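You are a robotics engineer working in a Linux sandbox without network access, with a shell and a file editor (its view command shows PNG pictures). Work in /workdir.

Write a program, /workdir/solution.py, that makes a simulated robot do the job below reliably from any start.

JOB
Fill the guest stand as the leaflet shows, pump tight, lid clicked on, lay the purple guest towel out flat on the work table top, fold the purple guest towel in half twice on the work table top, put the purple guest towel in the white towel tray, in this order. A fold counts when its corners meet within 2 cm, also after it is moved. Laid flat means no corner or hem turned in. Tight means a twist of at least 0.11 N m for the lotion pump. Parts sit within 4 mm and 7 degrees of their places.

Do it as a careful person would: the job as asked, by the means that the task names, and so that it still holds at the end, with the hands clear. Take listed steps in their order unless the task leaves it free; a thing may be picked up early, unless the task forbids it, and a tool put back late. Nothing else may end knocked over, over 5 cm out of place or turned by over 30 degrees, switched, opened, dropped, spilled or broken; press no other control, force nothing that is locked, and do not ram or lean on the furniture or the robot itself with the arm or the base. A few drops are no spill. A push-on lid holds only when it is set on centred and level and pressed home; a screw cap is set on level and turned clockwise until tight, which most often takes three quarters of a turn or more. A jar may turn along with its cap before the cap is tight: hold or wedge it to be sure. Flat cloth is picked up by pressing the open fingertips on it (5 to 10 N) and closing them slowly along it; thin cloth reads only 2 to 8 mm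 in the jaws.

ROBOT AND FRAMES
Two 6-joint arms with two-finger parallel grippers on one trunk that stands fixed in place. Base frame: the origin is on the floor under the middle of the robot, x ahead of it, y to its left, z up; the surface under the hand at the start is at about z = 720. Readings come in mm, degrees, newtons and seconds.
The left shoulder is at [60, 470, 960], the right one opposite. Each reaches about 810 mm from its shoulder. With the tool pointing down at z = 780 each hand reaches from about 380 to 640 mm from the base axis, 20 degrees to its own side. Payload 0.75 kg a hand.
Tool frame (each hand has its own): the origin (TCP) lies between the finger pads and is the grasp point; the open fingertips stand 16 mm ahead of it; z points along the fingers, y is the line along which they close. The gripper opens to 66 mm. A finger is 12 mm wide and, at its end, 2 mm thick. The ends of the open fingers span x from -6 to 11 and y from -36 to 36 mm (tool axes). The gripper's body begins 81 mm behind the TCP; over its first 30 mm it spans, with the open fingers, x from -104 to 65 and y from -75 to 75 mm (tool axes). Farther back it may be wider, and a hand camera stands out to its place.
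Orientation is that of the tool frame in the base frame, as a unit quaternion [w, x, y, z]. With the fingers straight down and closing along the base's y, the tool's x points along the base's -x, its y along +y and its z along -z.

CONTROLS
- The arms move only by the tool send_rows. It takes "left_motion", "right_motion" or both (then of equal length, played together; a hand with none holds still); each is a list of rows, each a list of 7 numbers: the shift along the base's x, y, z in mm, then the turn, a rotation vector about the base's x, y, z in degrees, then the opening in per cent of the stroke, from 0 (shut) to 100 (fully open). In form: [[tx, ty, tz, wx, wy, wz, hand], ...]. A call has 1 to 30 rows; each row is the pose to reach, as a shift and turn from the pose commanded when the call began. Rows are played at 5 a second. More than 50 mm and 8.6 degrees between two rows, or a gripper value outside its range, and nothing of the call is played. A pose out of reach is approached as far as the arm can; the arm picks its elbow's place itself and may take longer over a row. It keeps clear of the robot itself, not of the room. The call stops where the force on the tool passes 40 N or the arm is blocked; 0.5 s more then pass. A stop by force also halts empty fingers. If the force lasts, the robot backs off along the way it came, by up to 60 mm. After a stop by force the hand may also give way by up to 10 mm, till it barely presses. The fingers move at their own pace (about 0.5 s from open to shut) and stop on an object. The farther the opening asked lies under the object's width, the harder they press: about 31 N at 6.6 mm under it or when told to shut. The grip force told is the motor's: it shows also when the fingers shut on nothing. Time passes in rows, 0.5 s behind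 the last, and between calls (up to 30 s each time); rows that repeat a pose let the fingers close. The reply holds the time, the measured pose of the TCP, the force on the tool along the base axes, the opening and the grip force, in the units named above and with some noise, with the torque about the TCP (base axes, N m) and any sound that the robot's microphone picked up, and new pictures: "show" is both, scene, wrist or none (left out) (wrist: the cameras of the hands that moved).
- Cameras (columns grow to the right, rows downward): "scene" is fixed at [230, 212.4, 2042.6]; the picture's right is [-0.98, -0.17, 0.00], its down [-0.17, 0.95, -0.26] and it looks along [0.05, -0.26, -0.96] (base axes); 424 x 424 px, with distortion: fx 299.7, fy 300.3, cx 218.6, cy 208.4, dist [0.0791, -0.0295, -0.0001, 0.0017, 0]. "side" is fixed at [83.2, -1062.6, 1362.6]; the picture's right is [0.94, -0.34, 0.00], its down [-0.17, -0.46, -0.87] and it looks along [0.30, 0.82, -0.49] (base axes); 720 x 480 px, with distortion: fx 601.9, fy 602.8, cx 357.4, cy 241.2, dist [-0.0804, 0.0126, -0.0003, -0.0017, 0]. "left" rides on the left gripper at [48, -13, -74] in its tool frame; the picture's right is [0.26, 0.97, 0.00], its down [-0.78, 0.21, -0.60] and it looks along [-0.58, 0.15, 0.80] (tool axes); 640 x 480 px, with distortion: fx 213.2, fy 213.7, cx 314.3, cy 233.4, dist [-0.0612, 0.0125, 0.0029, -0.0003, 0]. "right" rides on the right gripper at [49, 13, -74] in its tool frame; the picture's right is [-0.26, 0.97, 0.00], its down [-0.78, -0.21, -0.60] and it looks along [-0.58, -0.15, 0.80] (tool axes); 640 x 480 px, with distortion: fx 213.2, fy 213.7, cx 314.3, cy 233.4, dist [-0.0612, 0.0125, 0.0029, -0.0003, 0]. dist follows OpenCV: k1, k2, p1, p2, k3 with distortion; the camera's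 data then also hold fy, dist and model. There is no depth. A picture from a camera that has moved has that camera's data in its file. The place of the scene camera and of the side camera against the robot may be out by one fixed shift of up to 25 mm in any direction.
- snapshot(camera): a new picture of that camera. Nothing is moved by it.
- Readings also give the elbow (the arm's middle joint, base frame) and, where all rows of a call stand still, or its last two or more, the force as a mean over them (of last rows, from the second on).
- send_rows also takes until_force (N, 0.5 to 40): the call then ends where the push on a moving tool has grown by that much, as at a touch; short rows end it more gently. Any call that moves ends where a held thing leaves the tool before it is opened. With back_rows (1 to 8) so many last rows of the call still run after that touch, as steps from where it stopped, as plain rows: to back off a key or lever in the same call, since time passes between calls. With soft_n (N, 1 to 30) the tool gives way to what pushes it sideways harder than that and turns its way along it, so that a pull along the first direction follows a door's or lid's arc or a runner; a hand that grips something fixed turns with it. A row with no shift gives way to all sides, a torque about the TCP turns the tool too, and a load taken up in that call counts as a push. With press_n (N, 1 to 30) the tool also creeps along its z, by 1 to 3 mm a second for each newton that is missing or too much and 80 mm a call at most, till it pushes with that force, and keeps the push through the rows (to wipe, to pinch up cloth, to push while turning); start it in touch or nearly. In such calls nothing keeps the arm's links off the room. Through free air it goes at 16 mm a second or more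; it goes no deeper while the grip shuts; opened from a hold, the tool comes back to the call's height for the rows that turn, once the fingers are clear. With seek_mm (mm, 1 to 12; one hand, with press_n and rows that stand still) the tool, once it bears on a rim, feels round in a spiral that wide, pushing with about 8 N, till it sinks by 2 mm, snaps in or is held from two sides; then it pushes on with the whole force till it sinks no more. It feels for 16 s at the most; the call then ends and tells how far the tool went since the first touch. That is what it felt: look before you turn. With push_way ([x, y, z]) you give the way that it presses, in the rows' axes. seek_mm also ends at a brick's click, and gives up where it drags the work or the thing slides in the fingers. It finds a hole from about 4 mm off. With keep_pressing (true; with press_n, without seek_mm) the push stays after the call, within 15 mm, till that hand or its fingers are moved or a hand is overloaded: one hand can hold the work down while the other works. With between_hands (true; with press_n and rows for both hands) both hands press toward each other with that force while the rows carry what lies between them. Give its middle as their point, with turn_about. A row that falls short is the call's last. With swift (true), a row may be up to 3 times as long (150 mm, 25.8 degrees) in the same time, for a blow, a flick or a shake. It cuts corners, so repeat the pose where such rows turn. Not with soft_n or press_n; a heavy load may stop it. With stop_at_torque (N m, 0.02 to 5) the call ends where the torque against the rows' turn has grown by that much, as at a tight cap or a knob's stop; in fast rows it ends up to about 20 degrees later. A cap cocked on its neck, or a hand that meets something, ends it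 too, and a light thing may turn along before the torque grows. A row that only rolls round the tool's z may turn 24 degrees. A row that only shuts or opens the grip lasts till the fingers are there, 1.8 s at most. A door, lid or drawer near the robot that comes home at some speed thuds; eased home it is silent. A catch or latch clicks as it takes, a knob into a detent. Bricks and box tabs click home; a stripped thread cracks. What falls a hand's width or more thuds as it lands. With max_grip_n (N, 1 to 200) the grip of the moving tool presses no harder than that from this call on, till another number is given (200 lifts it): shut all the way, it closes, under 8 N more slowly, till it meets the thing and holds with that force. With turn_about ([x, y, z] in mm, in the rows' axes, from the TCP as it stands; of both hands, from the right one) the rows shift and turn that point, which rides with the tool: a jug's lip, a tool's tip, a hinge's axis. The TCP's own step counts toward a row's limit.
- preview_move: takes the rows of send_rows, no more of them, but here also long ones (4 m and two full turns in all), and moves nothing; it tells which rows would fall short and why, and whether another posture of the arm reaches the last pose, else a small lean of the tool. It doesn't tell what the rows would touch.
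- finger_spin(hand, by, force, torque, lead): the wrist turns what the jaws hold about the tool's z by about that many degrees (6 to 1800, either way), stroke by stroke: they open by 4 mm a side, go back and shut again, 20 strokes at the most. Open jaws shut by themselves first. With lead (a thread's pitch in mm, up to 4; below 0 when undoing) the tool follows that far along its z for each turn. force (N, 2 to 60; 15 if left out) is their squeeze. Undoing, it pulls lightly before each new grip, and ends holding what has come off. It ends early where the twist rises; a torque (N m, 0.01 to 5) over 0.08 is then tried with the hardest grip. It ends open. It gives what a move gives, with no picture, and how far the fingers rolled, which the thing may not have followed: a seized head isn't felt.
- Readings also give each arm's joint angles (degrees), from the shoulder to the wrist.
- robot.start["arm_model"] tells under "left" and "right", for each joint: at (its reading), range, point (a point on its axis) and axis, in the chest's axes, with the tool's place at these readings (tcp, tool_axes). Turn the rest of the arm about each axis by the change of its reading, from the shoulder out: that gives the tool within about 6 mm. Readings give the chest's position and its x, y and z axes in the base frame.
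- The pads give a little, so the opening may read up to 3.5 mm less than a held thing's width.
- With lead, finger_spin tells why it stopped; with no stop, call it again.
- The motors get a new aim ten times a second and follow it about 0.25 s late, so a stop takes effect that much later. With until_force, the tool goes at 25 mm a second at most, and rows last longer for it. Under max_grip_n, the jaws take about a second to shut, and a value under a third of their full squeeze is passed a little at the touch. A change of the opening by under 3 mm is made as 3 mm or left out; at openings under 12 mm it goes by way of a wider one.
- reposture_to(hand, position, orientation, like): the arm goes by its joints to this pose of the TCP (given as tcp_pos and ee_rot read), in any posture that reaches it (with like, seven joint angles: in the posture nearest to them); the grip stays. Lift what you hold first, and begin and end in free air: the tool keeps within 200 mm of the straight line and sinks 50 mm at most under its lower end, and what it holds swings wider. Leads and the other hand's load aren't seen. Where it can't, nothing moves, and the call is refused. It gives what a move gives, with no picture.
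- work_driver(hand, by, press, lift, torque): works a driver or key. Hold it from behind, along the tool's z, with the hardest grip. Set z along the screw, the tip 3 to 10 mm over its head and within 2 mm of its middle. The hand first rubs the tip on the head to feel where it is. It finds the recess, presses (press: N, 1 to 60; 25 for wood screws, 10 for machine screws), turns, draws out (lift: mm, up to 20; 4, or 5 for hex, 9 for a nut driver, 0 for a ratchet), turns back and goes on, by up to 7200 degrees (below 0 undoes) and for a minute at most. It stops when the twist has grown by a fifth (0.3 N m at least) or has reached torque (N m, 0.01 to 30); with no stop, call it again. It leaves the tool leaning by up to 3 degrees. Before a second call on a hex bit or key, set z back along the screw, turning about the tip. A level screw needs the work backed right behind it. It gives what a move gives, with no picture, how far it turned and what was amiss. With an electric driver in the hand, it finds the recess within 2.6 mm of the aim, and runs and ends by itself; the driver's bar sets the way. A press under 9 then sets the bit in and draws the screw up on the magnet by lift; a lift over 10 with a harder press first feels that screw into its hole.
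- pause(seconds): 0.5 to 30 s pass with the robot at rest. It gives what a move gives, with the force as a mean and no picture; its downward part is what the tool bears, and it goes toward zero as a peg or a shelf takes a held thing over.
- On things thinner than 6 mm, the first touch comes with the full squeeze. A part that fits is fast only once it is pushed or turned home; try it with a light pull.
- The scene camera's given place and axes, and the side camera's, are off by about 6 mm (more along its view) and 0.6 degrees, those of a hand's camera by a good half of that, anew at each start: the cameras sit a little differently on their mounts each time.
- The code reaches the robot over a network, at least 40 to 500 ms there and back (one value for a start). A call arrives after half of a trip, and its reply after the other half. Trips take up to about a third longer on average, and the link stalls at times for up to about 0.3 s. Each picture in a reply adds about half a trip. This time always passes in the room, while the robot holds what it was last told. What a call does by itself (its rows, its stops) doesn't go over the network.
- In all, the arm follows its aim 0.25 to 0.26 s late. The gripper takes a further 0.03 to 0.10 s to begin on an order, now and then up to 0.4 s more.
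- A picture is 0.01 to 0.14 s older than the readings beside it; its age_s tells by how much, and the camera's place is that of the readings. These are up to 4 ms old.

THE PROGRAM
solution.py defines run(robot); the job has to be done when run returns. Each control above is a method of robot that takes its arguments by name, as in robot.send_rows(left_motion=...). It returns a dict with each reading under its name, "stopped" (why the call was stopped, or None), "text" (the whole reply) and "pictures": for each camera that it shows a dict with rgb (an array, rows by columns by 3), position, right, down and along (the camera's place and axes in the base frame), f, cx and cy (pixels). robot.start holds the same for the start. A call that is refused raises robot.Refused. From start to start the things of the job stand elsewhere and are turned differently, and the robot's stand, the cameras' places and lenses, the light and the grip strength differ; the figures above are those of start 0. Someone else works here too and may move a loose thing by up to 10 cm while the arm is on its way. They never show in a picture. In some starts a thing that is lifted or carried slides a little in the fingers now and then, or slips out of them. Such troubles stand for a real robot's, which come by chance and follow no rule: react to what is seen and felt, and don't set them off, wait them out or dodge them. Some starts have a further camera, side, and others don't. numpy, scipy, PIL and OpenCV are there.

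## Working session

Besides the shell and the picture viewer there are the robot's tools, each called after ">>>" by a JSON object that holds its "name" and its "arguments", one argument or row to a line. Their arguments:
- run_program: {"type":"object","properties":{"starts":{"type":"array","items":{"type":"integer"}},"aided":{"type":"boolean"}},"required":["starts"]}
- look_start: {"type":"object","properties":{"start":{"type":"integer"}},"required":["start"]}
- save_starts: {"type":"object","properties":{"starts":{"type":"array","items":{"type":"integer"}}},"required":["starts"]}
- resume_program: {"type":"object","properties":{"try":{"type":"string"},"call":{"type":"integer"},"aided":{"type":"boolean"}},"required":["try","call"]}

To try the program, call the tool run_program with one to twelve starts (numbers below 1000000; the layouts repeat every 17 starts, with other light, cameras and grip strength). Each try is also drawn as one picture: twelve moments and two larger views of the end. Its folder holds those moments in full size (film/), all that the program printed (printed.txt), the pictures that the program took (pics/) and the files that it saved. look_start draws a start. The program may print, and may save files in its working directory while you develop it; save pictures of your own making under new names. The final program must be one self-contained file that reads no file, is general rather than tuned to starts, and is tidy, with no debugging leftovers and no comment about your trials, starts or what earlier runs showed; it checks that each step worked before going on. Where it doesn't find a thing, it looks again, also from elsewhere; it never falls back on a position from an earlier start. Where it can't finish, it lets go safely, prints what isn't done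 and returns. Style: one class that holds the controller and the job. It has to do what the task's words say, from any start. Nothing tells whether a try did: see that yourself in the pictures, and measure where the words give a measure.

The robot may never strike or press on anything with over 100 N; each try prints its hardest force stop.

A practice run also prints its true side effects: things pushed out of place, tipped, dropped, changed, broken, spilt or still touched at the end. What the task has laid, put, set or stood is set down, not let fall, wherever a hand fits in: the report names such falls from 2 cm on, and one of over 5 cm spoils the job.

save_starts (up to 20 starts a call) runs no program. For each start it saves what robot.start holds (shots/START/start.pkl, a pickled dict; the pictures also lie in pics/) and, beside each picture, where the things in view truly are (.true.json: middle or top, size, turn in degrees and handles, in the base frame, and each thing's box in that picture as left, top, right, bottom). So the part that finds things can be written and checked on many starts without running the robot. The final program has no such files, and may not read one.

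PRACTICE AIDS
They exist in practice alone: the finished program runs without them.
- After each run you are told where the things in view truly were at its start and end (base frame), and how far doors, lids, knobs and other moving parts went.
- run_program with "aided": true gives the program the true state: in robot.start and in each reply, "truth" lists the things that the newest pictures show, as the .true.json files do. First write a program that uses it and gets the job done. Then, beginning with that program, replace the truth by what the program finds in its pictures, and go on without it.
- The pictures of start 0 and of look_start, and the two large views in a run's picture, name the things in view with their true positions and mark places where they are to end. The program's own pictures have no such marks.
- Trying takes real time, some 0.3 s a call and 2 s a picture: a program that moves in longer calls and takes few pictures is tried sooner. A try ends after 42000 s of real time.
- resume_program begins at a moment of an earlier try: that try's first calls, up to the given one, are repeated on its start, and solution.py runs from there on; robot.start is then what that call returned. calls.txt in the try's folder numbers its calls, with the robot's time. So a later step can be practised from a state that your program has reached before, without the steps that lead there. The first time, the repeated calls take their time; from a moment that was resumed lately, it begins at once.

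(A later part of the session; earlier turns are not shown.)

```bash
cd /workdir/dev; cat job_base.py; cat job_main.py
```

```text
# ---------------------------------------------------------------- the job

class Trouble(Exception):
    """A step that could not be done."""


class Slipped(Trouble):
    """The load is no longer in the fingers."""


class Job:
    """Drives both arms, keeps an estimate of where they and the things are, and does the job.

    The estimate is a Kalman filter. Per arm it holds six joint offsets, a shift and a small error
    that changes with posture; per board (the stand and the trays) its place and turn on the table."""

    DRIFT = np.array([1.0, 1.0, 1.0, 0.25, 0.25, 0.25])
    PLAY, CREEP = 0.1, 0.01

    def __init__(self, robot):
        self.robot, self.reply = robot, robot.start
        self.arm = {hand: arm_of(robot.start, hand) for hand in HANDS}
        self.q = {hand: self.arm[hand]['at'] for hand in HANDS}
        self.opening = {hand: STROKE for hand in HANDS}
        self.part = {'left': np.arange(15), 'right': 15 + np.arange(15)}
        self.part.update({name: 30 + 3 * k + np.arange(3) for k, name in enumerate(BOARDS)})
        self.state, self.cov = np.zeros(39), np.eye(39)
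        self.known, self.empty = set(), {'dish', 'flask', 'mug', 'socket'}
        self.table = {hand: np.array([200.0, 160, 100]) for hand in HANDS}
        self.trail = {hand: TRAIL.copy() for hand in HANDS}
        self.trail_cov = {hand: TRAIL_SPREAD[:, None] ** 2 * np.diag([2, 1, 1, 1]) for hand in HANDS}
        self.aim, self.goal, self.stands, self.load, self.in_hand = {}, {}, {}, None, None
        self.mount, self.fresh, self.heard = {}, dict(robot.start['pictures']), ''
        self.adrift, self.halved, self.fold = set(), False, None
        for hand in HANDS:
            self.first_guess(hand)
            self.take(robot.start, hand)
            self.guess_aim(hand)
            self.fit_mount(hand, robot.start['pictures'][hand])

    # ------------------------------------------------------------ where the hands are

    def first_guess(self, hand):
        """The joints may be off by degrees, but over the table the tool's place is off by millimetres only."""
        arm = self.arm[hand]
        q, _ = arm_joints(arm, frame([440, 250 if hand == 'left' else -300, 820], tool_axes()), arm['at'], 30)
        mix = np.eye(15)
        mix[6:9, :6] = -arm_pose(arm, q)[1][:3]
        spread = np.r_[[1.8] * 6, [3.5] * 3, self.DRIFT]
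        self.cov[np.ix_(self.part[hand], self.part[hand])] = mix @ np.diag(spread ** 2) @ mix.T

    def reading(self, hand):
        w, x, y, z = self.reply[hand + '_ee_rot']
        return frame(self.reply[hand + '_tcp_pos'], Rotation.from_quat([x, y, z, w]).as_matrix())

    def take(self, reply, hand):
        self.reply = reply
        q, _ = arm_joints(self.arm[hand], self.reading(hand), np.array(reply[hand + '_joint angles'])[JOINTS])
        kept, drift = np.exp(-np.linalg.norm(q - self.q[hand]) / 60), self.part[hand][9:]
        self.state[drift] *= kept
        self.cov[drift] *= kept
        self.cov[:, drift] *= kept
        self.cov[drift, drift] += (1 - kept ** 2 + self.PLAY * (kept < 0.999)) * self.DRIFT ** 2
        self.cov[range(30, 39), range(30, 39)] += self.CREEP * np.tile([1, 1, 0.1], 3) * (kept < 0.999)
        self.trail_cov[hand][:, 0, 0] += 0.002 * (kept < 0.999) + 0.25 * (1 - kept) ** 2
        self.q[hand] = q

    def error_rows(self, hand, q):
        """The rows that give, from the state, how far the tool lies from its reading at q."""
        rows = np.zeros((6, len(self.state)))
        rows[:, self.part[hand]] = np.c_[arm_pose(self.arm[hand], q)[1], np.eye(6, 3), np.eye(6)]
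        return rows

    def pose(self, hand):
        """Where the tool truly is."""
        return nudged(arm_pose(self.arm[hand], self.q[hand])[0], self.error_rows(hand, self.q[hand]) @ self.state)

    def joints_for(self, hand, goal, q=None):
        """The readings at which the tool truly is at goal, and the room they leave to their limits."""
        q = self.q[hand] if q is None else q
        for _ in range(2):
            error = self.error_rows(hand, q) @ self.state
            q, room = arm_joints(self.arm[hand], nudged(goal, -error), q)
        return q, room

    def gap(self, hand):
        return self.reply[hand + '_opening']

    def push(self, hand):
        """How hard the hand presses down, in newtons."""
        return self.reply.get(hand + '_mean force', self.reply[hand + '_force'])[2]

    # ------------------------------------------------------------ moving

    def call(self, control, **arguments):
        """Use a control and take in its readings; gives why the robot stopped, or None."""
        reply = getattr(self.robot, control)(**arguments)
        self.fresh = dict(reply.get('pictures') or {})
        self.heard += ''.join(line for line in reply['text'].splitlines() if line.startswith('heard'))
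        for hand in HANDS:
            self.take(reply, hand)
        stopped = reply['stopped'] or ('the way is out of reach' if 'out of reach' in reply['text'] else None)
        if stopped:
            say('  STOP', len(self.robot.log), reply['stopped'], extra(reply))
            for hand in (hand for hand in HANDS if hand + '_motion' in arguments):
                self.guess_aim(hand)
                self.adrift.add(hand)
        return stopped

    def glide(self, paths, openings=None, speed=150.0, show=False, touch=False, pressed=False, **options):
        """Move hands through lists of true poses, together; returns why the robot stopped, or None.

        While a joint moves it is commanded ahead by as much as it trails, which is learnt on the way.
        With touch the path may end inside something, which the soft arm then presses on; pressed paths
        go on from where the last one ended and are commanded as they are."""
        paths = {hand: [self.goal[hand] if pressed else self.pose(hand)] + list(np.reshape(path, (-1, 4, 4)))
                 for hand, path in paths.items()}
        legs = np.array([[offset(b, a) for a, b in zip(path, path[1:])] for path in paths.values()])
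        legs = np.maximum(np.linalg.norm(legs[..., :3], axis=2) / speed, np.linalg.norm(legs[..., 3:], axis=2) / 27)
        knots = np.r_[0, np.cumsum(legs.max(0) + 1e-3)]
        count = int(np.ceil(5 * knots[-1] + min(2.0, 10 * knots[-1])))
        pace = np.minimum(np.minimum(np.arange(count) + 1, count - np.arange(count)), 3.0)
        times = knots[-1] * np.cumsum(pace) / pace.sum()
        commands, ends, sizes = {}, {}, dict(self.opening)
        for hand, path in paths.items():
            q, way, aims = self.q[hand], np.zeros(6), [self.aim[hand]]
            for pose in along_path(path, knots, times):
                before, q = q, unstretched(self.joints_for(hand, pose, q)[0])
                way = np.clip(way + (q - before) / 0.08, -1, 1) * (not pressed)
                aims.append(self.aim_for(hand, q, way))
            ends[hand], self.goal[hand] = (aims[-1], way, self.aim_for(hand, q, 0 * way)), path[-1]
            commands[hand] = [arm_pose(self.arm[hand], aim)[0] for aim in aims + [ends[hand][2]]]
        self.opening.update(openings or {})
        for rows in np.array_split(np.arange(1, count + 2), count // 28 + 1):
            motions = {}
            for hand in paths:
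                size = np.interp(rows, [0, count], [sizes[hand], self.opening[hand]]) * 100 / STROKE
                motions[hand + '_motion'] = self.rows_for([commands[hand][k] for k in np.r_[rows[0] - 1, rows]], size)
            stopped = self.call('send_rows', show='wrist' if show and rows[-1] > count else 'none', **motions, **options)
            if stopped:
                return stopped
        for hand, (aim, way, self.aim[hand]) in ends.items():
            if touch or pressed:
                continue
            if hand in self.adrift or np.linalg.norm(offset(self.goal[hand], self.pose(hand))[:3]) > 25:
                self.guess_aim(hand)
                self.adrift.discard(hand)
            else:
                self.learn_trail(hand, aim, way)
        return None

    def aim_for(self, hand, q, way):
        """The command under which the joints come to q, moving this way."""
        return q + (trail_terms(self.arm[hand], q, way) * self.trail[hand]).sum(1)

    def learn_trail(self, hand, aim, way):
        terms, cov = trail_terms(self.arm[hand], self.q[hand], way), self.trail_cov[hand]
        for j in np.flatnonzero(np.abs(way) > 0.99):
            gain = cov[j] @ terms[j] / (terms[j] @ cov[j] @ terms[j] + 0.14 ** 2)
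            self.trail[hand][j] += gain * np.clip(aim[j] - self.q[hand][j] - terms[j] @ self.trail[hand][j], -1.5, 1.5)
            cov[j] -= np.outer(gain, terms[j] @ cov[j])

    def guess_aim(self, hand):
        """The robot has chosen the command itself; take it to be the one under which the arm rests where it does."""
        self.aim[hand], self.goal[hand] = self.aim_for(hand, self.q[hand], np.zeros(6)), self.pose(hand)

    @staticmethod
    def rows_for(poses, sizes):
        """Rows that lead from the first pose through the others, within the limits on a row's length and turn."""
        rows, last = [], poses[0]
        for pose, size in zip(poses[1:], sizes):
            step = offset(pose, last)
            last = nudged(last, step / max(1.0, np.linalg.norm(step[:3]) / 49, np.linalg.norm(step[3:]) / 8.4))
            rows.append([*offset(last, poses[0]).tolist(), float(size)])
        return rows

    def move(self, hand, path, opening=None, **options):
        return self.glide({hand: path}, None if opening is None else {hand: opening}, **options)

    def settle(self, hand, goal, within=0.6, tries=4):
        """Correct the hand until it is at goal."""
        for _ in range(tries):
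            error = offset(goal, self.pose(hand))
            if np.linalg.norm(error * [1, 1, 0.5, 1, 1, 0.5]) < within:
                break
            self.move(hand, goal, speed=40)

    def grip(self, openings, rows=3):
        """Change the hands' openings over so many rows, with the arms still."""
        motions = {hand + '_motion': [[0.0] * 6 + [float(s) * 100 / STROKE]
                                      for s in np.r_[np.linspace(self.opening[hand], size, rows + 1)[1:], size]]
                   for hand, size in openings.items()}
        self.opening.update(openings)
        self.call('send_rows', **motions)

    # ------------------------------------------------------------ looking

    def fit_mount(self, hand, pic):
        """Find the camera's true place on the hand from the edges of the fingers."""
        given, edges = inverse(self.reading(hand)) @ camera_pose(pic), finger_edges(self.gap(hand))
        dark = np.ones(len(edges), bool), np.tile([-1.0, 0, 0], (len(edges), 1))
        change = fit_edges(lab_image(pic['rgb']), lambda x: project(pic, nudged(given, x), edges), lambda x, c: dark,
                           np.zeros(6), [2.5] * 3 + [0.3] * 3, [24, 14, 8, 4, 2])[0]
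        self.mount[hand] = nudged(given, change)

    def look(self, hand):
        """A view from the hand's camera, with the estimate brought up to date from the boards in it."""
        pic = self.fresh.pop(hand, None) or self.robot.snapshot(camera=hand)['pictures'][hand]
        view = SimpleNamespace(pic=pic, lab=lab_image(pic['rgb']), cam=self.pose(hand) @ self.mount[hand],
                               hidden=finger_mask(pic, self.mount[hand], self.gap(hand)), hand=hand)
        colour = table_colour(pic, view.cam, view.hidden)
        if colour is not None:
            self.table[hand] = colour
        view.tint = tint_of(pic['rgb'], self.table[hand])
        view.covered = view.hidden | self.load_mask(view)
        for name in sorted(self.known):
            self.sight(view, name)
        return view

    def board(self, name):
        return board_pose(self.state[self.part[name]])

    def fit_board(self, view, name, state, cov):
        """Fit a board's outline in a view; gives the new state and covariance, the share of its edges
        that were found and how many those are."""
        rows = np.r_[self.error_rows(view.hand, self.q[view.hand]), np.eye(len(state))[self.part[name]]]
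        start, spread = rows @ state, rows @ cov @ rows.T
        read = arm_pose(self.arm[view.hand], self.q[view.hand])[0]

        def camera(x):
            return inverse(board_pose(x[6:])) @ nudged(read, x[:6]) @ self.mount[view.hand]

        chords, contrast = board_outline(name, camera(start)[:3, 3], self.empty)
        pixels = project(view.pic, camera(start), chords[:, 0])
        free = ~blocked(apply(board_pose(start[6:]), chords[:, 0]), view.cam[:3, 3], self.cylinders()) & \
            (np.linalg.norm(chords[:, 0] - camera(start)[:3, 3], axis=1) < 480)
        shown = free & (sample(1 - view.covered, pixels, cv2.BORDER_CONSTANT) > 0)
        if shown.sum() < 30:
            return state, cov, 0.0, 0
        doubt = np.sqrt(sum((project(view.pic, camera(start + 0.1 * e), chords[shown, 0]) - pixels[shown]) ** 2
                            for e in np.linalg.cholesky(spread).T).sum(1)) / 0.1
        reaches = [r for r in (30, 20, 12, 8) if r < 4 * np.median(doubt)] + [5, 3]
        x, left, seen, miss = fit_edges(view.lab, lambda x: project(view.pic, camera(x), chords),
                                        lambda x, c: (free & (sample(view.covered, c[:, 0]) == 0), contrast),
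                                        start, spread, reaches)
        if seen.sum() < 30:
            return state, cov, 0.0, 0
        gain = cov @ rows.T @ np.linalg.inv(spread)
        found = miss[seen] < 1.0
        return state + gain @ (x - start), cov - gain @ (spread - left) @ gain.T, found.mean(), found.sum()

    def adopt(self, view, state, cov):
        self.state, self.cov = state, (cov + cov.T) / 2
        view.cam = self.pose(view.hand) @ self.mount[view.hand]

    def sight(self, view, name):
        """Update the estimate from a board; where it fits poorly, the arm or the board may have shifted."""
        state, cov, share, found = self.fit_board(view, name, self.state, self.cov)
        if found and share < 0.75:
            wider, loose = self.cov.copy(), np.r_[self.part[view.hand][9:], self.part[name]]
            wider[loose, loose] += np.r_[3 * self.DRIFT, 2.5, 2.5, 0.8] ** 2
            again = self.fit_board(view, name, self.state, wider)
            if again[2] > share + 0.12:
                state, cov, share, found = again
        if share > 0.55:
            self.adopt(view, state, cov)
        elif found:
            self.find_board(view, name, 0.75, 70)

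    def find_board(self, view, name, least=0.6, edges=30):
        """Search a view for a board, wherever it stands; tells whether it was found."""
        part, fits = self.part[name], []
        for guess in board_guesses(name, view):
            state, cov = self.state.copy(), self.cov.copy()
            state[part], cov[part], cov[:, part] = guess, 0, 0
            cov[part, part] = np.array([20.0, 20.0, 6.0]) ** 2
            fits.append(self.fit_board(view, name, state, cov))
        state, cov, share, found = max(fits, key=lambda fit: fit[3])
        if share < least or found < edges:
            return False
        self.adopt(view, state, cov)
        self.known.add(name)
        return True

    # ------------------------------------------------------------ the whole job

    def free_hands(self):
        """Set down what the hands still hold and open them; a thing that was lost is noted where it fell."""
        if self.load and self.gap('right') > 6:
            self.set_aside(self.spare_spot(self.load))
        elif self.load:
            self.note(self.load, np.r_[self.load_foot()[:2], self.ground(self.load_foot())])
            self.load = None
            self.grip({'right': STROKE})
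        else:
            self.put_down()

    def attempt(self, step, *names):
        """Do a step; where it goes wrong, free the hands and begin it again."""
        for _ in range(3):
            try:
                return step(*names)
            except Trouble as trouble:
                print(f'{trouble}; trying again'); say('NOTE', trouble, len(self.robot.log))
                self.free_hands()
        return step(*names)

    def find_towel_tray(self):
        self.locate_board('left', 'white tray', [420, 280])
        self.look_down('left', self.board('white tray')[:2, 3] + [-30, -130], 230, -50)

    def work(self):
        steps = [('find the things', self.survey),
                 ('stand the mug in its well', self.seat, 'mug'),
                 ('stand the flask in its well', self.seat, 'flask'),
                 ('set the pump on the flask', self.set_pump),
                 ('screw the pump tight', self.screw_pump),
                 ('turn the nozzle to the front', self.face_nozzle),
                 ('stand the toothbrush in its socket', self.stand_brush),
                 ('turn the bristles', self.face_bristles),
                 ('take the lid off the stand', self.park, 'lid'),
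                 ('stand the pot in its well', self.seat, 'pot'),
                 ('stand the dish in its well', self.seat, 'dish'),
                 ('click the lid on', self.close_pot),
                 ('lay the soap in its dish', self.lay_soap),
                 ('find the towel tray', self.find_towel_tray),
                 ('lay the towel out and fold it twice', self.fold_towel),
                 ('put the towel in its tray', self.stow_towel)]
        try:
            while steps:
                say('==', steps[0][0], '(%d)' % mark(self, self.robot), self.reply['time'])
                self.attempt(*steps[0][1:])
                steps.pop(0)
                if len(steps) == 3: self.look_down('right', self.board('stand')[:3, 3]); say('STAND', [rel(self.robot, n)[5:] for n in list(NAMES)[:8]])
        except (Trouble, self.robot.Refused) as trouble:
            print(f'Given up: {trouble}. Not done: {", ".join(step[0] for step in steps)}.'); say('NOTE given up', trouble)
        for step, *names in [(self.free_hands,)] + [(self.stand_by, hand) for hand in HANDS]:
            try:
                step(*names)
            except (Trouble, self.robot.Refused) as trouble:
                print(trouble)


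def run(robot):
    Job(robot).work()
```

```bash
cd /workdir/dev; sed -n 1,330p job_stand.py
```

```text
    # ------------------------------------------------------------ where the things are

    def where(self, name):
        """The middle of a thing's foot."""
        board, point = self.stands[name]
        return apply(self.board(board), point)

    def note(self, name, point):
        board = 'stand' if self.over('stand', point) else 'blue tray'
        self.stands[name] = board, apply(inverse(self.board(board)), point)

    def over(self, board, points, margin=0.0):
        return (np.abs(apply(inverse(self.board(board)), points)[..., :2]) < np.add(BOARDS[board][:2], margin)).all(-1)

    def ground(self, points):
        """The height of what a thing would stand on at these points."""
        return TABLE + np.where(self.over('stand', points), STAND_TOP, np.where(self.over('blue tray', points), TRAY_FLOOR, 0))

    def cylinders(self, skip=()):
        """All that stands about, as upright cylinders (x, y, radius, foot, top)."""
        out = []
        for name in self.stands:
            if name not in skip and name != self.load:
                x, y, z = self.where(name)
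                solids = FIXTURES.get(name) or THINGS[name].solids
                out += [(x, y, radius, z + foot, z + top) for radius, foot, top in solids]
        return out

    def load_mask(self, view):
        """Where the thing in the hand hides the room."""
        mask = np.zeros_like(view.hidden)
        if self.load in THINGS and view.hand == 'right':
            for radius, foot, top in THINGS[self.load].solids:
                points = apply(self.in_hand, surface_of([(0, 0, radius + 1.5, foot, top)]))
                pixels = project(view.pic, self.mount['right'], points)
                cv2.fillConvexPoly(mask, cv2.convexHull(np.round(pixels).astype(np.int32)), 1)
        return mask

    def check(self, name, view, foot=None):
        """Fit a standing thing near foot, or near where it was; gives its foot and how well it fits."""
        foot = self.where(name) if foot is None else foot
        others = self.cylinders([name])
        pose, _, share = fit_round(THINGS[name], view, frame(foot), [4, 4, 0.6, 0.2, 0.2, 0.1], others, hidden=view.covered)
        return pose[:3, 3], share * (tint_share(THINGS[name], view, pose, others) > 0.25)

    def search(self, name, view, middle, span):
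        """Search a view for a standing thing within span of middle; tells whether it was found."""
        steps = np.arange(-span, span, 3.0)
        feet = np.stack(np.meshgrid(middle[0] + steps, middle[1] + steps, TABLE), -1).reshape(-1, 3)
        feet[:, 2] = self.ground(feet) + PUMP_FOOT * (name == 'pump')
        for x, y, radius, _, _ in self.cylinders([name, 'holder']):
            feet = feet[np.hypot(feet[:, 0] - x, feet[:, 1] - y) > radius + THINGS[name].solids[0][0] - 6]
        if name == 'pump':
            feet = feet[self.over('blue tray', feet, -10)]
        fits = [(score, *self.check(name, view, foot)) for score, foot in round_guesses(THINGS[name], view, feet, 5)]
        _, foot, share = max(fits, key=lambda fit: fit[2] + 0.5 * fit[0], default=(0, None, 0))
        if share > 0.45:
            self.note(name, foot)
        return share > 0.45

    def look_down(self, hand, point, height=270.0, heading=0.0):
        """Take a view from over point, or from as near to there as the arm reaches."""
        out = turn([0, 0, self.bearing(hand, point)])
        for lean, outward, back in ((-10, 0, 0), (0, 0, 30), (0, 10, 70), (0, 25, 130), (0, 35, 200)):
            axes = turn(-outward * out[:, 1]) @ tool_axes(heading, lean)
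            goal = tool_at(np.r_[point[:2], TABLE + height] - back * out[:, 0], axes, self.mount[hand][:3, 3])
            goal[0, 3] = max(goal[0, 3], PEDESTAL[0] + 70)
            if self.room_in_joints(hand, goal) > 4:
                break
        self.travel(hand, goal, STROKE, show=True)
        return self.look(hand)

    def views_of(self, hand, point, first=270):
        """Views of a place, from one side after another."""
        for x, y, height, heading in ((0, 0, first, 0), (-20, -40, 290, 30), (-20, 50, 290, -30), (50, 0, 340, 0), (0, 0, 230, 60)):
            yield self.look_down(hand, np.add(point[:2], [x, y]), height, heading)

    def locate_board(self, hand, name, point):
        self.known.discard(name)
        if not any(self.find_board(view, name) for view in self.views_of(hand, point)):
            raise Trouble(f'the {name} was not found')

    def locate(self, name, point, span=130, height=270):
        """Find a standing thing anew; gives the view that showed it."""
        self.stands.pop(name, None)
        for view in self.views_of('right', point, height):
            if self.search(name, view, point, span):
                return view
        raise Trouble(f'the {name} was not found')

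    def survey(self):
        """Find the tray, the stand and all that is to go onto it."""
        view = self.look('right')
        for name, ahead in (('blue tray', 0), ('stand', 150)):
            if not self.find_board(view, name):
                self.locate_board('right', name, self.pose('right')[:2, 3] + [ahead, 0])
        self.note('socket', apply(self.board('stand'), SOCKET * [1, 1, 0]))
        for board, names in (('stand', ['lid']), ('blue tray', ['mug', 'flask', 'soap', 'dish', 'pot', 'pump'])):
            view = self.look_down('right', self.board(board)[:3, 3])
            for name in [name for name in names if not self.search(name, view, self.board(board)[:3, 3], 130)]:
                self.locate(name, self.board(board)[:3, 3], 220)
        self.note('holder', self.where('pump') - [0, 0, PUMP_FOOT])

    # ------------------------------------------------------------ keeping clear

    def room_in_joints(self, hand, goal):
        """How far, in degrees, the joints stay from their limits with the tool at goal; negative if out of reach."""
        bearing, heading = self.bearing(hand, goal[:3, 3] - 200 * goal[:3, 2]), heading_of(goal)
        side = 1 if hand == 'right' else -1
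        return self.joints_for(hand, goal, np.array([side * bearing, 25, 80, 0, 70, side * wrap(bearing - heading)]))[1]

    def obstacles(self, skip=()):
        points = [[(PEDESTAL[0] - back, y, z) for y in range(-650, 650, 20)
                   for back, z in ((0, PEDESTAL[1]), (0, PEDESTAL[1] - 25), (25, PEDESTAL[1]), (50, PEDESTAL[1]))]]
        if self.cylinders(skip):
            points.append(surface_of(self.cylinders(skip)))
        return np.concatenate(points + [self.top_of(board) for board in ('stand', 'white tray') if board in self.known])

    def top_of(self, board, step=20.0):
        """Points all over a board, at the height of its top or rim."""
        a, b, z = BOARDS[board]
        x, y = np.meshgrid(*[np.linspace(-half, half, int(2 + 2 * half / step)) for half in (a, b)])
        return apply(self.board(board), np.c_[x.ravel(), y.ravel(), np.full(x.size, z)])

    def room(self, hand, pose, opening, points, with_load=False):
        """The least distance of the hand, and of its load if asked, from the points."""
        points = points[np.linalg.norm(points - pose[:3, 3], axis=1) < 240]
        if not len(points):
            return 100.0
        room = room_between(hand_boxes(hand, opening), pose, points)
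        if with_load and hand == 'right' and self.load:
            local = apply(inverse(pose @ self.in_hand), points)
            radius, length = BULK[self.load]
            beyond = np.c_[np.hypot(local[:, 0], local[:, 1]) - radius, -local[:, 2], local[:, 2] - length]
            room = min(room, np.linalg.norm(beyond.clip(0), axis=1).min())
        return room

    def travel(self, hand, goal, opening=None, **options):
        """Go up, across and down to goal, no higher than is needed to clear everything."""
        start, points = self.pose(hand), np.r_[self.obstacles(), hand_points(OTHER[hand], self.pose(OTHER[hand]))]
        size = max(self.gap(hand), opening or 0)
        steps = int(2 + np.abs(offset(goal, start) / [15, 15, 1e3, 10, 10, 10]).max())
        for height in np.arange(min(start[2, 3], goal[2, 3]), 1100, 8.0):
            tops = [lifted(pose, max(0, height - pose[2, 3])) for pose in (start, goal)]
            way = self.way_round(hand, *tops)
            poses = along_path(way, np.linspace(0, 1, len(way)), np.linspace(0, 1, steps + 1))
            if min(self.room(hand, pose, size, points, True) for pose in poses) > 9:
                break
        stopped = self.move(hand, way + [goal], opening, **options)
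        if stopped:
            self.move(hand, lifted(self.pose(hand), 40))
            raise Trouble(f'the {hand} arm was stopped: {stopped}')

    def way_round(self, hand, start, goal):
        """Poses from start, about where the hand is, to goal that turn it the way round which its wrist allows."""
        bearings = [self.bearing(hand, pose[:3, 3] - 200 * pose[:3, 2]) for pose in (start, goal)]
        bearings[0] += SIDE[hand] * self.q[hand][5]
        ends = [bearing + wrap(heading_of(pose) - bearing) for bearing, pose in zip(bearings, (start, goal))]
        unturned = frame(goal[:3, 3], turn([0, 0, ends[0] - ends[1]]) @ goal[:3, :3])
        shares = np.linspace(0, 1, 2 + int(abs(ends[1] - ends[0]) / 45))
        return [frame(pose[:3, 3], turn([0, 0, share * (ends[1] - ends[0])]) @ pose[:3, :3])
                for pose, share in zip(along_path([start, unturned], [0, 1], shares), shares)]

    def roomiest(self, poses, opening, skip, rise=60.0):
        """Of (cost, pose) pairs for the right hand, the reachable pose with most room, at and above it."""
        points = self.obstacles(skip)
        rooms = [min(self.room('right', lifted(pose, up), opening, points) for up in (0, 15, 30)) for _, pose in poses]
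        for k in np.argsort([cost - min(room, 14) for room, (cost, _) in zip(rooms, poses)]):
            if rooms[k] > 0 and all(self.room_in_joints('right', lifted(poses[k][1], up)) > 3 for up in (-5, rise)):
                return poses[k][1]
        raise Trouble('there is no room for the hand')

    # ------------------------------------------------------------ picking up and setting down

    def lean_for(self, point):
        """How far the tool has to lean outward to reach point with ease, and to keep off the standing brush."""
        tall = self.obstacles()
        tall = tall[(tall[:, 2] > TABLE + 120) & (tall[:, 0] > PEDESTAL[0])]
        for lean in (0, 8, 16, 24):
            poses = [tool_at(point, tool_axes(heading, lean), PAD) for heading in range(10, 51, 10)]
            if self.room_in_joints('right', poses[0]) > 7 and max(self.room('right', pose, 40, tall) for pose in poses) > 13:
                return lean
        return 30

    def pick(self, name, goal, headings=range(-120, 121, 10)):
        """Take a standing thing between the fingers and lift it a little, held so that it can be set down at goal."""
        thing = THINGS[name]
        (width, height), top = thing.grip, max(solid[2] for solid in thing.solids)
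        opening = min(STROKE, max(width + 16, 36))
        for _ in range(5):
            foot = self.where(name)
            lean = max(self.lean_for(point + [0, 0, height]) for point in (foot, goal))
            grasp = self.roomiest([(abs(heading) / 30, tool_at(foot + [0, 0, height], tool_axes(heading, lean), PAD))
                                   for heading in headings], opening, [name, 'holder'])
            self.travel('right', lifted(grasp, top - height + 30), opening, show=True)
            for rise in (top - height + 8, 0):
                seen, share = self.check(name, self.look('right'))
                if share < 0.4 or np.linalg.norm(seen - foot) > 8:
                    break
                self.note(name, seen)
                grasp = tool_at(np.r_[seen[:2], foot[2] + height], grasp[:3, :3], PAD)
                if rise:
                    self.move('right', lifted(grasp, rise), speed=60, show=True)
            else:
                self.settle('right', lifted(grasp, top - height + 8), 1.5)
                if not self.move('right', grasp, speed=40, until_force=12) and self.close_on(name, grasp):
                    return
                self.grip({'right': opening})
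            self.move('right', lifted(self.pose('right'), top - height + 10))
            self.locate(name, foot)
        raise Trouble(f'the {name} could not be picked up')

    def close_on(self, name, grasp):
        width = THINGS[name].grip[0]
        self.settle('right', grasp, 1.5, 2)
        self.grip({'right': max(0.0, width - 12)}, 5)
        if abs(self.gap('right') + 1.5 - width) > 4:
            return False
        self.in_hand = inverse(self.pose('right')) @ frame(self.where(name))
        self.in_hand[1, 3] *= 0.3
        self.load = name
        return True

    def see_load(self, view):
        """Measure how the load lies in the fingers, also if it has slid or tipped; tells whether it was seen there."""
        thing, tool = THINGS[self.load], self.pose('right')
        if self.gap('right') < thing.grip[0] - 6:
            return False
        pose, pads = tool @ self.in_hand, apply(tool, PAD)
        lever = np.eye(6)
        lever[:3, 3:] = np.radians(np.cross(np.eye(3), pose[:3, 3] - pads)).T
        mix = lever @ np.kron(np.eye(2), tool[:3, :3]) * [1.5, 0.8, 1.5, 1.0, 2.0, 0.2]
        fits = [fit_round(thing, view, pose, mix @ mix.T * (0.05 if self.load == 'brush' else 1))]
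        for slides, tips in (((4, 8, 13, -4), (0,)), ((0, 5, 10), (-7, 7, -14, 14, -22, 22))):
            if max(fit[2] for fit in fits) < 0.62:
                fits += [fit_round(thing, view, nudged(pose, lever @ np.r_[0, 0, -slide, tip * tool[:3, 1]]), mix @ mix.T)
                         for slide in slides for tip in tips]
        pose, _, share = max(fits, key=lambda fit: fit[2] + 0.06 * (fit is fits[0]))
        say('    load', len(fits), round(share, 2), (inverse(tool) @ pose)[:3, 3], turn_of(pose[:3, :3])[:2])
        if share > 0.4 and self.load == 'pump':
            x, y, z = pose[:3, 3]
            tip, _, seen = fit_round(TUBE, view, pose, [1.5, 1.5, 0.1, 0.1, 0.1, 0.1], [(x, y, 13.3, z + 33, z + 47.5)], (5, 3, 2))
            say('    tip', round(seen, 2), tip[:3, 3] - pose[:3, 3])
            if seen > 0.6:
                swing = np.degrees(np.cross(tip[:3, 3] - pose[:3, 3], pose[:3, 2]) / 45)
                pose = frame(tip[:3, 3], turn(swing) @ pose[:3, :3])
        if share > 0.4:
            self.in_hand = inverse(tool) @ pose
        return share > 0.4

    def holding(self, foot, heading):
        """The tool pose in which the load stands upright with its foot at foot."""
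        axes = tool_axes(heading)
        up = axes @ self.in_hand[:3, 2]
        tilt = np.cross(up, [0, 0, 1])
        return tool_at(foot, turn(unit(tilt) * np.degrees(np.arccos(min(1.0, up[2])))) @ axes, self.in_hand[:3, 3])

    def load_foot(self):
        return (self.pose('right') @ self.in_hand)[:3, 3]

    def align(self, target, heading, within, under=None):
        """Bring the load's foot to target(), by sight; under is the thing that it is to go onto."""
        for _ in range(6):
            view = self.look('right')
            if not self.see_load(view):
                raise Slipped(f'the {self.load} slipped')
            if under:
                foot, share = self.check(under, view)
                say('    under', round(share, 2), foot - self.where(under))
                if share > 0.3 and np.linalg.norm(foot - self.where(under)) < 3:
                    self.note(under, np.r_[foot[:2], self.where(under)[2]])
            goal, miss = self.holding(target(), heading), self.load_foot() - target()
            if np.hypot(*miss[:2]) < within and abs(miss[2]) < 2 and np.abs(offset(goal, self.pose('right'))[3:]).max() < 1:
                break
            self.move('right', nudged(goal, np.r_[miss * 0.15, 0, 0, 0]), speed=40, show=True)
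        say('  aligned', _, miss)

    def carry(self, target, rise, skip=(), headings=range(-120, 121, 10)):
        """Carry the load until its foot hovers by rise over target; gives the hand's heading."""
        poses = [(abs(heading) / 30, self.holding(target, heading)) for heading in headings]
        best = self.roomiest(poses, min(STROKE, self.gap('right') + 14), skip, rise + 25)
        self.travel('right', lifted(best, rise), speed=100, show=True)
        return next(heading for heading, (_, pose) in zip(headings, poses) if pose is best)

    def lower(self, foot, heading):
        """Lower the load toward foot, with the soft arm as a spring; gives how far above it the load has stayed."""
        self.move('right', self.holding(foot, heading), speed=25, touch=True)
        return self.load_foot()[2] - foot[2]

    def insert(self, place, depth, heading, within=0.7, under=None, force=2.5, probe=1.5):
        """Lower the load onto place(), which lies by depth under the rim that it has to pass.

        Where the camera tells the distance poorly, further tries lie by probe nearer and farther."""
        for shift in (0, -1, 1, 0, -2, 2, -1, 1):
            def seat():
                return place() + shift * probe * turn([0, 0, heading])[:, 0]

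            self.align(lambda: seat() + [0, 0, depth + 4], heading, within, under)
            entry = min(depth + 2, 8)
            left = self.lower(seat() + [0, 0, depth - entry], heading)
            say('  lowered', left, self.load_foot() - seat(), self.reply['right_force'])
            if left < entry - 3:
                self.lower(self.pressing('right', seat(), force), heading)
                say('  seated', self.load_foot() - seat(), self.reply['right_force'])
                if self.load_foot()[2] < seat()[2] + max(2.5, min(5, depth / 2)):
                    return
            self.move('right', self.holding(seat() + [0, 0, depth + 5], heading), speed=40, show=True)
        raise Trouble(f'the {self.load} would not go into its place')

    def let_go(self):
        """Open the fingers and draw the hand up clear of the load."""
        name, top = self.load, BULK[self.load][1]
        self.move('right', self.pose('right'))
        self.note(name, self.load_foot())
        self.load = None
        self.grip({'right': min(STROKE, self.gap('right') + 14)}, 4)
        tips = apply(self.pose('right'), TIP)[2]
        self.move('right', lifted(self.pose('right'), self.where(name)[2] + top + 15 - tips), speed=70, show=True)

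    # ------------------------------------------------------------ filling the stand

    def place_of(self, name):
        """Where the foot of a thing belongs."""
        well, height = PLACES[name]
        return apply(self.board('stand'), [*WELLS[well][:2], STAND_TOP - WELL_DEPTH + height])

    def seat(self, name):
        """Stand a thing in its well."""
        self.pick(name, self.place_of(name))
```

```bash
cd /workdir/dev; sed -n 331,800p job_stand.py
```

```text
        heading = self.carry(self.place_of(name), WELL_DEPTH + 12)
        self.insert(lambda: self.place_of(name), WELL_DEPTH, heading)
        self.empty.discard(name)
        self.let_go()
        self.confirm(name)

    def confirm(self, name):
        """See that a thing which has just been let go stands in its place."""
        place = self.place_of(name)
        foot, share = self.check(name, self.look('right'), place)
        say('check', name, foot - place, round(share, 2), rel(self.robot, name))
        if share > 0.4 and np.linalg.norm(foot - place) < 2.5:
            return self.note(name, (foot + place) / 2)
        foot, share = self.check(name, self.look_down('right', place - [40, 0, 0], 240), self.place_of(name))
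        say('check again', foot - self.place_of(name), round(share, 2))
        if (share < 0.3 or np.linalg.norm(foot - self.place_of(name)) > 5) and name not in ('soap', 'lid'):
            raise Trouble(f'the {name} is not in its place')
        self.note(name, self.place_of(name))

    def spare_spot(self, name, grasp=None):
        """The emptiest spot of the tray for a thing, out of the way of the hand at grasp."""
        radius, top = BULK[name]

        def room_at(p):
            gaps = [np.hypot(p[0] - x, p[1] - y) - r - radius for x, y, r, _, _ in self.cylinders([name])]
            if grasp is not None:
                gaps.append(self.room('right', grasp, 22, surface_of([(p[0], p[1], radius, p[2], p[2] + top)])))
            return min(gaps)

        return max(apply(self.board('blue tray'), [(x, y, TRAY_FLOOR) for x in range(-20, 53, 4) for y in range(-72, 73, 4)]), key=room_at)

    def set_aside(self, spot):
        heading = self.carry(spot, 12)
        self.see_load(self.look('right'))
        self.move('right', self.holding(spot + [0, 0, 6], heading), speed=40)
        self.lower(spot - [0, 0, 4], heading)
        self.let_go()

    def park(self, name, grasp=None):
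        """Set a thing aside on the tray, out of the way of the hand at grasp."""
        spot = self.spare_spot(name, grasp)
        self.pick(name, spot)
        self.set_aside(spot)

    def lay_soap(self):
        self.pick('soap', self.place_of('soap'))
        heading = self.carry(self.place_of('soap'), 22, ['dish'])
        self.insert(lambda: self.place_of('soap'), 8, heading, 1.2)
        self.let_go()
        self.confirm('soap')

    def close_pot(self):
        """Set the lid on the pot and press it home."""
        self.pick('lid', self.place_of('lid'))

        def rim(rise=0.0):
            return self.where('pot') + [0, 0, PLACES['lid'][1] + rise]

        heading = self.carry(rim(), 22, ['pot'])
        for _ in range(3):
            self.insert(lambda: rim(3), 5, heading, force=0, probe=2.0)
            for force in (12, 20, 26):
                self.heard = ''
                self.bear_down(heading, force)
                say('  lid', force, self.load_foot() - rim(), self.heard)
                if self.heard:
                    self.let_go()
                    return self.confirm('lid')
            self.move('right', self.holding(rim(13), heading), speed=40, show=True)
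        raise Trouble('the lid would not click on')

    def nozzle_bearing(self, view, pose):
        """Which way the nozzle of the pump at pose points, in degrees about its axis."""
        angles = np.arange(-180, 180, 3.0)
        gold = view.lab[..., 2] * (1 - view.hidden)

        def level(side):
            points = [apply(frame(axes=turn([0, 0, a])), [(r, side, NOZZLE[1]) for r in range(15, 24, 2)]) for a in angles]
            return sample(gold, project(view.pic, view.cam, apply(pose, points))).mean(1)

        return angles[np.argmax(level(0) - np.maximum(level(-5), level(5)))]

    def heading(self, hand='right'):
        return heading_of(self.pose(hand))

    def bearing(self, hand, point):
        """The direction of a point from the hand's shoulder."""
        out = point[:2] - self.arm[hand]['points'][0][:2]
        return np.degrees(np.arctan2(out[1], out[0]))

    def pressing(self, hand, point, force):
        """Where to aim so that the soft arm presses straight down on point with about that force."""
        return point - force / 0.8 * (turn([0, 0, self.bearing(hand, point)]) @ [0.47, 0, 1])

    def set_pump(self):
        """Take the pump from its holder, hang it into the flask and start its thread."""
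        view = self.locate('pump', self.where('pump'), 110, 210)
        self.note('holder', self.where('pump') - [0, 0, PUMP_FOOT])
        nozzle = wrap(self.nozzle_bearing(view, frame(self.where('pump'))), 180)
        self.pick('pump', self.place_of('pump'), [nozzle + side for side in (0, -20, 20)])
        self.move('right', lifted(self.pose('right'), 56), speed=40)

        def neck(rise=0.0):
            return self.where('flask') + [0, 0, PUMP_LOOSE + rise]

        heading = self.carry(neck(), 50, ['flask'], [self.bearing('right', neck()) + 155])
        self.insert(lambda: neck(12), 64 - PUMP_LOOSE, heading, 0.7, 'flask', 0)
        for _ in range(3):
            self.align(lambda: neck(9), heading, 0.9, 'flask')
            if self.lower(neck(-2), heading) < 4.8:
                break
        self.bear_down(heading, 6)
        self.twist(heading, 310)
        self.in_hand = inverse(self.pose('right')) @ frame(neck(-2.0))
        self.let_go()

    def see_pump(self):
        """Measure the pump on the flask; gives where its nozzle points."""
        view = self.look('right')
        foot, share = self.check('flask', view)
        if share > 0.3 and np.linalg.norm(foot - self.place_of('flask')) < 2.5:
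            self.note('flask', np.r_[foot[:2], self.place_of('flask')[2]])
        guess = np.r_[self.where('flask')[:2], self.where('pump')[2]]
        pose, _, share = fit_round(THINGS['pump'], view, frame(guess), [0.5, 0.5, 2, 0.3, 0.3, 0.1])
        say('  pump seen', round(share, 2), pose[:3, 3] - self.place_of('flask'), rel(self.robot, 'pump'), rel(self.robot, 'flask'))
        height = np.clip(pose[2, 3] - self.where('flask')[2], PLACES['pump'][1], PUMP_LOOSE)
        self.note('pump', self.where('flask') + [0, 0, height] if share > 0.5 else guess)
        return self.nozzle_bearing(view, frame(self.where('pump')))

    def take_head(self, highest):
        """Grip the pump's head, clear of the nozzle, with the fingertips on its collar."""
        heading = highest - max(0.0, (highest - self.see_pump() + 12) % 180 - 24)

        def grasp(rise):
            return tool_at(self.where('pump') + [0, 0, COLLAR + rise], tool_axes(heading), PAD)

        self.move('right', self.way_round('right', self.pose('right'), grasp(28)), 36, speed=80, show=True)
        self.see_pump()
        for _ in range(4):
            self.move('right', grasp(1.5), speed=40)
            self.settle('right', grasp(1.5), 1.2)
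            self.grip({'right': 0}, 5)
            say('  head', self.gap('right'), apply(self.pose('right'), PAD) - self.place_of('flask'))
            if abs(self.gap('right') - 15.5) < 3:
                break
            self.note('pump', self.where('pump') + [0, 0, 2.5 * np.sign(self.gap('right') - 15.5)])
            self.grip({'right': 36})
        else:
            raise Trouble('the pump could not be gripped')
        self.load, self.in_hand = 'pump', inverse(self.pose('right')) @ frame(np.r_[apply(self.pose('right'), PAD)[:2], self.where('pump')[2]])
        self.in_hand[0, 3] = (inverse(self.pose('right')) @ frame(self.where('pump')))[0, 3]
        return heading

    def bear_down(self, heading, force):
        """Press the load down with about that force, without pushing it aside."""
        foot = np.r_[self.where(PLACES[self.load][0])[:2], self.load_foot()[2]]
        pads, aim = apply(self.holding(foot, heading), PAD), self.pressing('right', foot, force)
        self.move('right', self.pose('right'))
        for _ in range(3):
            if self.move('right', self.holding(aim, heading), speed=25, pressed=True):
                break
            miss = (apply(self.pose('right'), PAD) - pads) * [1, 1, 0]
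            say('    press', miss, self.reply['right_force'], self.load_foot()[2] - foot[2], extra(self.reply))
            if np.linalg.norm(miss) < 1.5 and abs(force - self.push('right')) < 3.5:
                break
            aim = self.pressing('right', aim - miss, np.clip(force - self.push('right'), -8, 8))

    def twist(self, heading, by):
        """Turn the pump clockwise as it is pressed; gives the new heading and whether the pump resists."""
        aim = (self.goal['right'] @ self.in_hand)[:3, 3]
        stopped = self.move('right', [self.holding(aim - [0, 0, a / 120], heading - a) for a in np.linspace(0, by, int(2 + by / 10))],
                            pressed=True, stop_at_torque=TWIST)
        heading += wrap(self.heading() - heading + by / 2) - by / 2
        felt = -self.reading('right')[:3, 2] @ self.reply['right_wrist_torque']
        say('  turn', round(heading), self.load_foot() - self.place_of('flask'), self.reply['right_force'], round(felt, 2), bool(stopped))
        return heading, bool(stopped) or felt > TWIST

    def screw_pump(self):
        """Screw the pump down until it sits low and resists again and again; pressing holds the flask still."""
        middle = self.bearing('right', self.where('flask'))
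        for force in (14, 18, 20, 22, 24, 26, 26):
            heading, resisted = self.take_head(middle + 158), 0
            self.bear_down(heading, force)
            while heading > middle - 150 and resisted < 3:
                heading, resists = self.twist(heading, min(50, heading - middle + 158))
                resisted = (resisted + 1) * resists
                if resists and resisted < 3:
                    self.bear_down(heading, force + 2)
            self.let_go()
            self.see_pump()
            if resisted > 2 and self.where('pump')[2] < self.place_of('pump')[2] + 2:
                return
        raise Trouble('the pump would not get tight')

    def face_nozzle(self):
        """Turn the flask in its well, by the pump, until the nozzle points to the front as in the leaflet."""
        middle = self.bearing('right', self.where('flask'))
        for _ in range(3):
            by = (self.see_pump() - heading_of(self.board('stand')) - 180 + 20) % 360 - 20
            say('  nozzle off', by)
            if abs(by) < 6:
                return
            heading = self.take_head(middle + min(158, by / 2 + 90))
            foot, by = self.load_foot(), min(by, heading - middle + 158)
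            self.move('right', [self.holding(foot, heading - a) for a in np.linspace(0, by, int(2 + abs(by) / 10))])
            self.let_go()

    # ------------------------------------------------------------ the toothbrush

    def find_brush(self):
        """The pose of the lying brush, and its covariance."""
        for view in self.views_of('right', self.board('blue tray')[:3, 3], 220):
            fits = [fit_round(THINGS['brush'], view, guess, [4, 4, 5, 1.5, 1.5, 4], self.cylinders())
                    for guess in brush_guesses(view, TABLE + 18)]
            pose, cov, share = max(fits, key=lambda fit: fit[2])
            say('  brush', share, pose[:3, 3], pose[:3, 2] * 57.3)
            if share > 0.75:
                return pose, cov
        raise Trouble('the toothbrush was not found')

    def brush_grasp(self, lying, skip=()):
        """A slanting grip on the handle, rolled about it as far as the hand needs for room."""
        left = unit(np.cross([0, 0, 1], lying[:3, 2]))
        axes = np.c_[lying[:3, 2], left, np.cross(lying[:3, 2], left)]
        point = apply(lying, [0, 0, THINGS['brush'].grip[1]])
        depth = 7.0 if point[2] > self.ground(point) + 10 else 10.0
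        return self.roomiest([(abs(roll) / 5, tool_at(point, axes @ turn([roll, 0, 0]) @ tool_axes(0, -20), [3, 0, depth]))
                              for roll in range(-35, 36, 5)], 22, skip)

    def pick_brush(self):
        for _ in range(5):
            lying, cov = self.find_brush()
            grasp = self.brush_grasp(lying, ['pot'])
            if self.room('right', grasp, 22, surface_of(self.cylinders(set(self.stands) - {'pot'}))) < 4:
                self.park('pot', grasp)
                continue
            in_hand = inverse(grasp) @ lying
            self.travel('right', lifted(grasp @ frame([0, 0, -22]), 30), 30, show=True)
            for back in (22, 0):
                seen, cov, share = fit_round(THINGS['brush'], self.look('right'), lying, cov + np.diag([1, 1, 0.6, 0.3, 0.3, 0.5]) ** 2, self.cylinders())
                say('  brush', share, seen[:3, 3], seen[:3, 2] * 57.3)
                if share < 0.45:
                    break
                swing = np.degrees(np.cross(lying[:3, 2], seen[:3, 2]))
                lying = frame(seen[:3, 3], turn(swing) @ lying[:3, :3])
                grasp = lying @ inverse(in_hand)
                if back:
                    self.move('right', grasp @ frame([0, 0, -back]), 22, speed=60, show=True)
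            else:
                self.settle('right', grasp @ frame([0, 0, -22]), 1.5)
                self.move('right', grasp, speed=30)
                self.settle('right', grasp, 1.2, 2)
                self.grip({'right': 0}, 5)
                say('  closed', self.gap('right'), (inverse(self.pose('right')) @ lying)[:3, 3], in_hand[:3, 3])
                if abs(self.gap('right') - 10.5) < 3:
                    in_hand[[0, 2], 3] = (inverse(self.pose('right')) @ lying)[[0, 2], 3]
                    self.load, self.in_hand = 'brush', in_hand
                    return self.move('right', lifted(self.pose('right'), 30), speed=50, show=True)
                self.grip({'right': 22})
            self.move('right', [self.pose('right') @ frame([0, 0, -22]), lifted(self.pose('right') @ frame([0, 0, -22]), 30)])
        raise Trouble('the toothbrush could not be picked up')

    def stand_brush(self):
        """Turn the brush upright and lower it into its socket."""
        self.pick_brush()
        self.see_load(self.look('right'))

        def seat():
            return self.where('socket') + [0, 0, SOCKET[2] - SOCKET_DEPTH]

        self.travel('right', tool_at(seat() + [-15, -25, 130], tool_axes(60, 10)), speed=100, show=True)
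        self.see_load(self.look('right'))
        self.travel('right', self.holding(seat() + [-25, -45, SOCKET_DEPTH + 25], 60), speed=100, show=True)
        self.see_load(self.look('right'))
        heading = self.carry(seat(), SOCKET_DEPTH + 12, ['socket'], (45, 60, 75))
        self.insert(seat, SOCKET_DEPTH, heading, force=0, probe=2.5)
        self.empty.discard('socket')
        self.move('right', self.pose('right'))
        self.load = None
        self.note('brush', seat())
        self.grip({'right': 26}, 4)
        back = self.pose('right') @ frame([0, 0, -45])
        self.move('right', [back, lifted(back, 120), tool_at(seat() + [-20, -35, 200], tool_axes(heading), PAD)], speed=100)

    def over_brush(self, heading, rise, shift=(0.0, 0.0), ahead=0.0):
        """The pose with the fingertips by rise over the top of the standing brush."""
        return tool_at(self.where('brush') + np.r_[shift, BULK['brush'][1] + rise], tool_axes(heading), TIP + [ahead, 0, 0])

    def see_bristles(self):
        """How far the top of the standing brush is off the socket's axis, and which way the bristles point."""
        for heading in (0, 50, -50):
            self.travel('right', self.over_brush(heading, 30), 30, show=True)
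            lean, bearing, fit = fit_brush_head(self.look('right'), self.where('brush') - [0, 0, 1.5])
            say('  bristles', lean, bearing, fit, rel(self.robot, 'brush'))
            if fit > 0.6:
                return lean + 1.5 * turn([0, 0, heading])[:2, 0], bearing
        raise Trouble('the toothbrush does not stand in its socket')

    def face_bristles(self):
        """Take the standing brush by its flat head, set it upright and turn the bristles as in the leaflet."""
        for turns in range(4):
            lean, bearing = self.see_bristles()
            wanted = heading_of(self.board('stand')) - 90
            if turns and abs(wrap(bearing - wanted)) < 20 and (np.linalg.norm(lean) < 4.5 or turns == 3):
                return
            start, end, ahead = (wrap(bearing + 180), wanted + 180, 1.8) if abs(bearing) > 40 else (bearing, wanted, -2.5)
            self.move('right', self.way_round('right', self.pose('right'), self.over_brush(start, 10, lean, ahead)), speed=60)
            self.settle('right', self.over_brush(start, 10, lean, ahead), 1.2)
            if not self.move('right', self.over_brush(start, -11, lean, ahead), speed=40, until_force=12):
                self.grip({'right': 0}, 6)
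                say('  gap', self.gap('right'))
                shares = np.linspace(0, 1, int(2 + abs(end - start) / 10))
                path = [self.over_brush(start + s * (end - start), -10.5, (1 - s) * lean + s * np.array([0, 1.5]), ahead) for s in shares]
                self.move('right', path, speed=40)
                self.settle('right', path[-1], 1.0)
                self.grip({'right': 26}, 5)
            self.move('right', lifted(self.pose('right'), 30), speed=60)
        raise Trouble('the toothbrush could not be turned')
```

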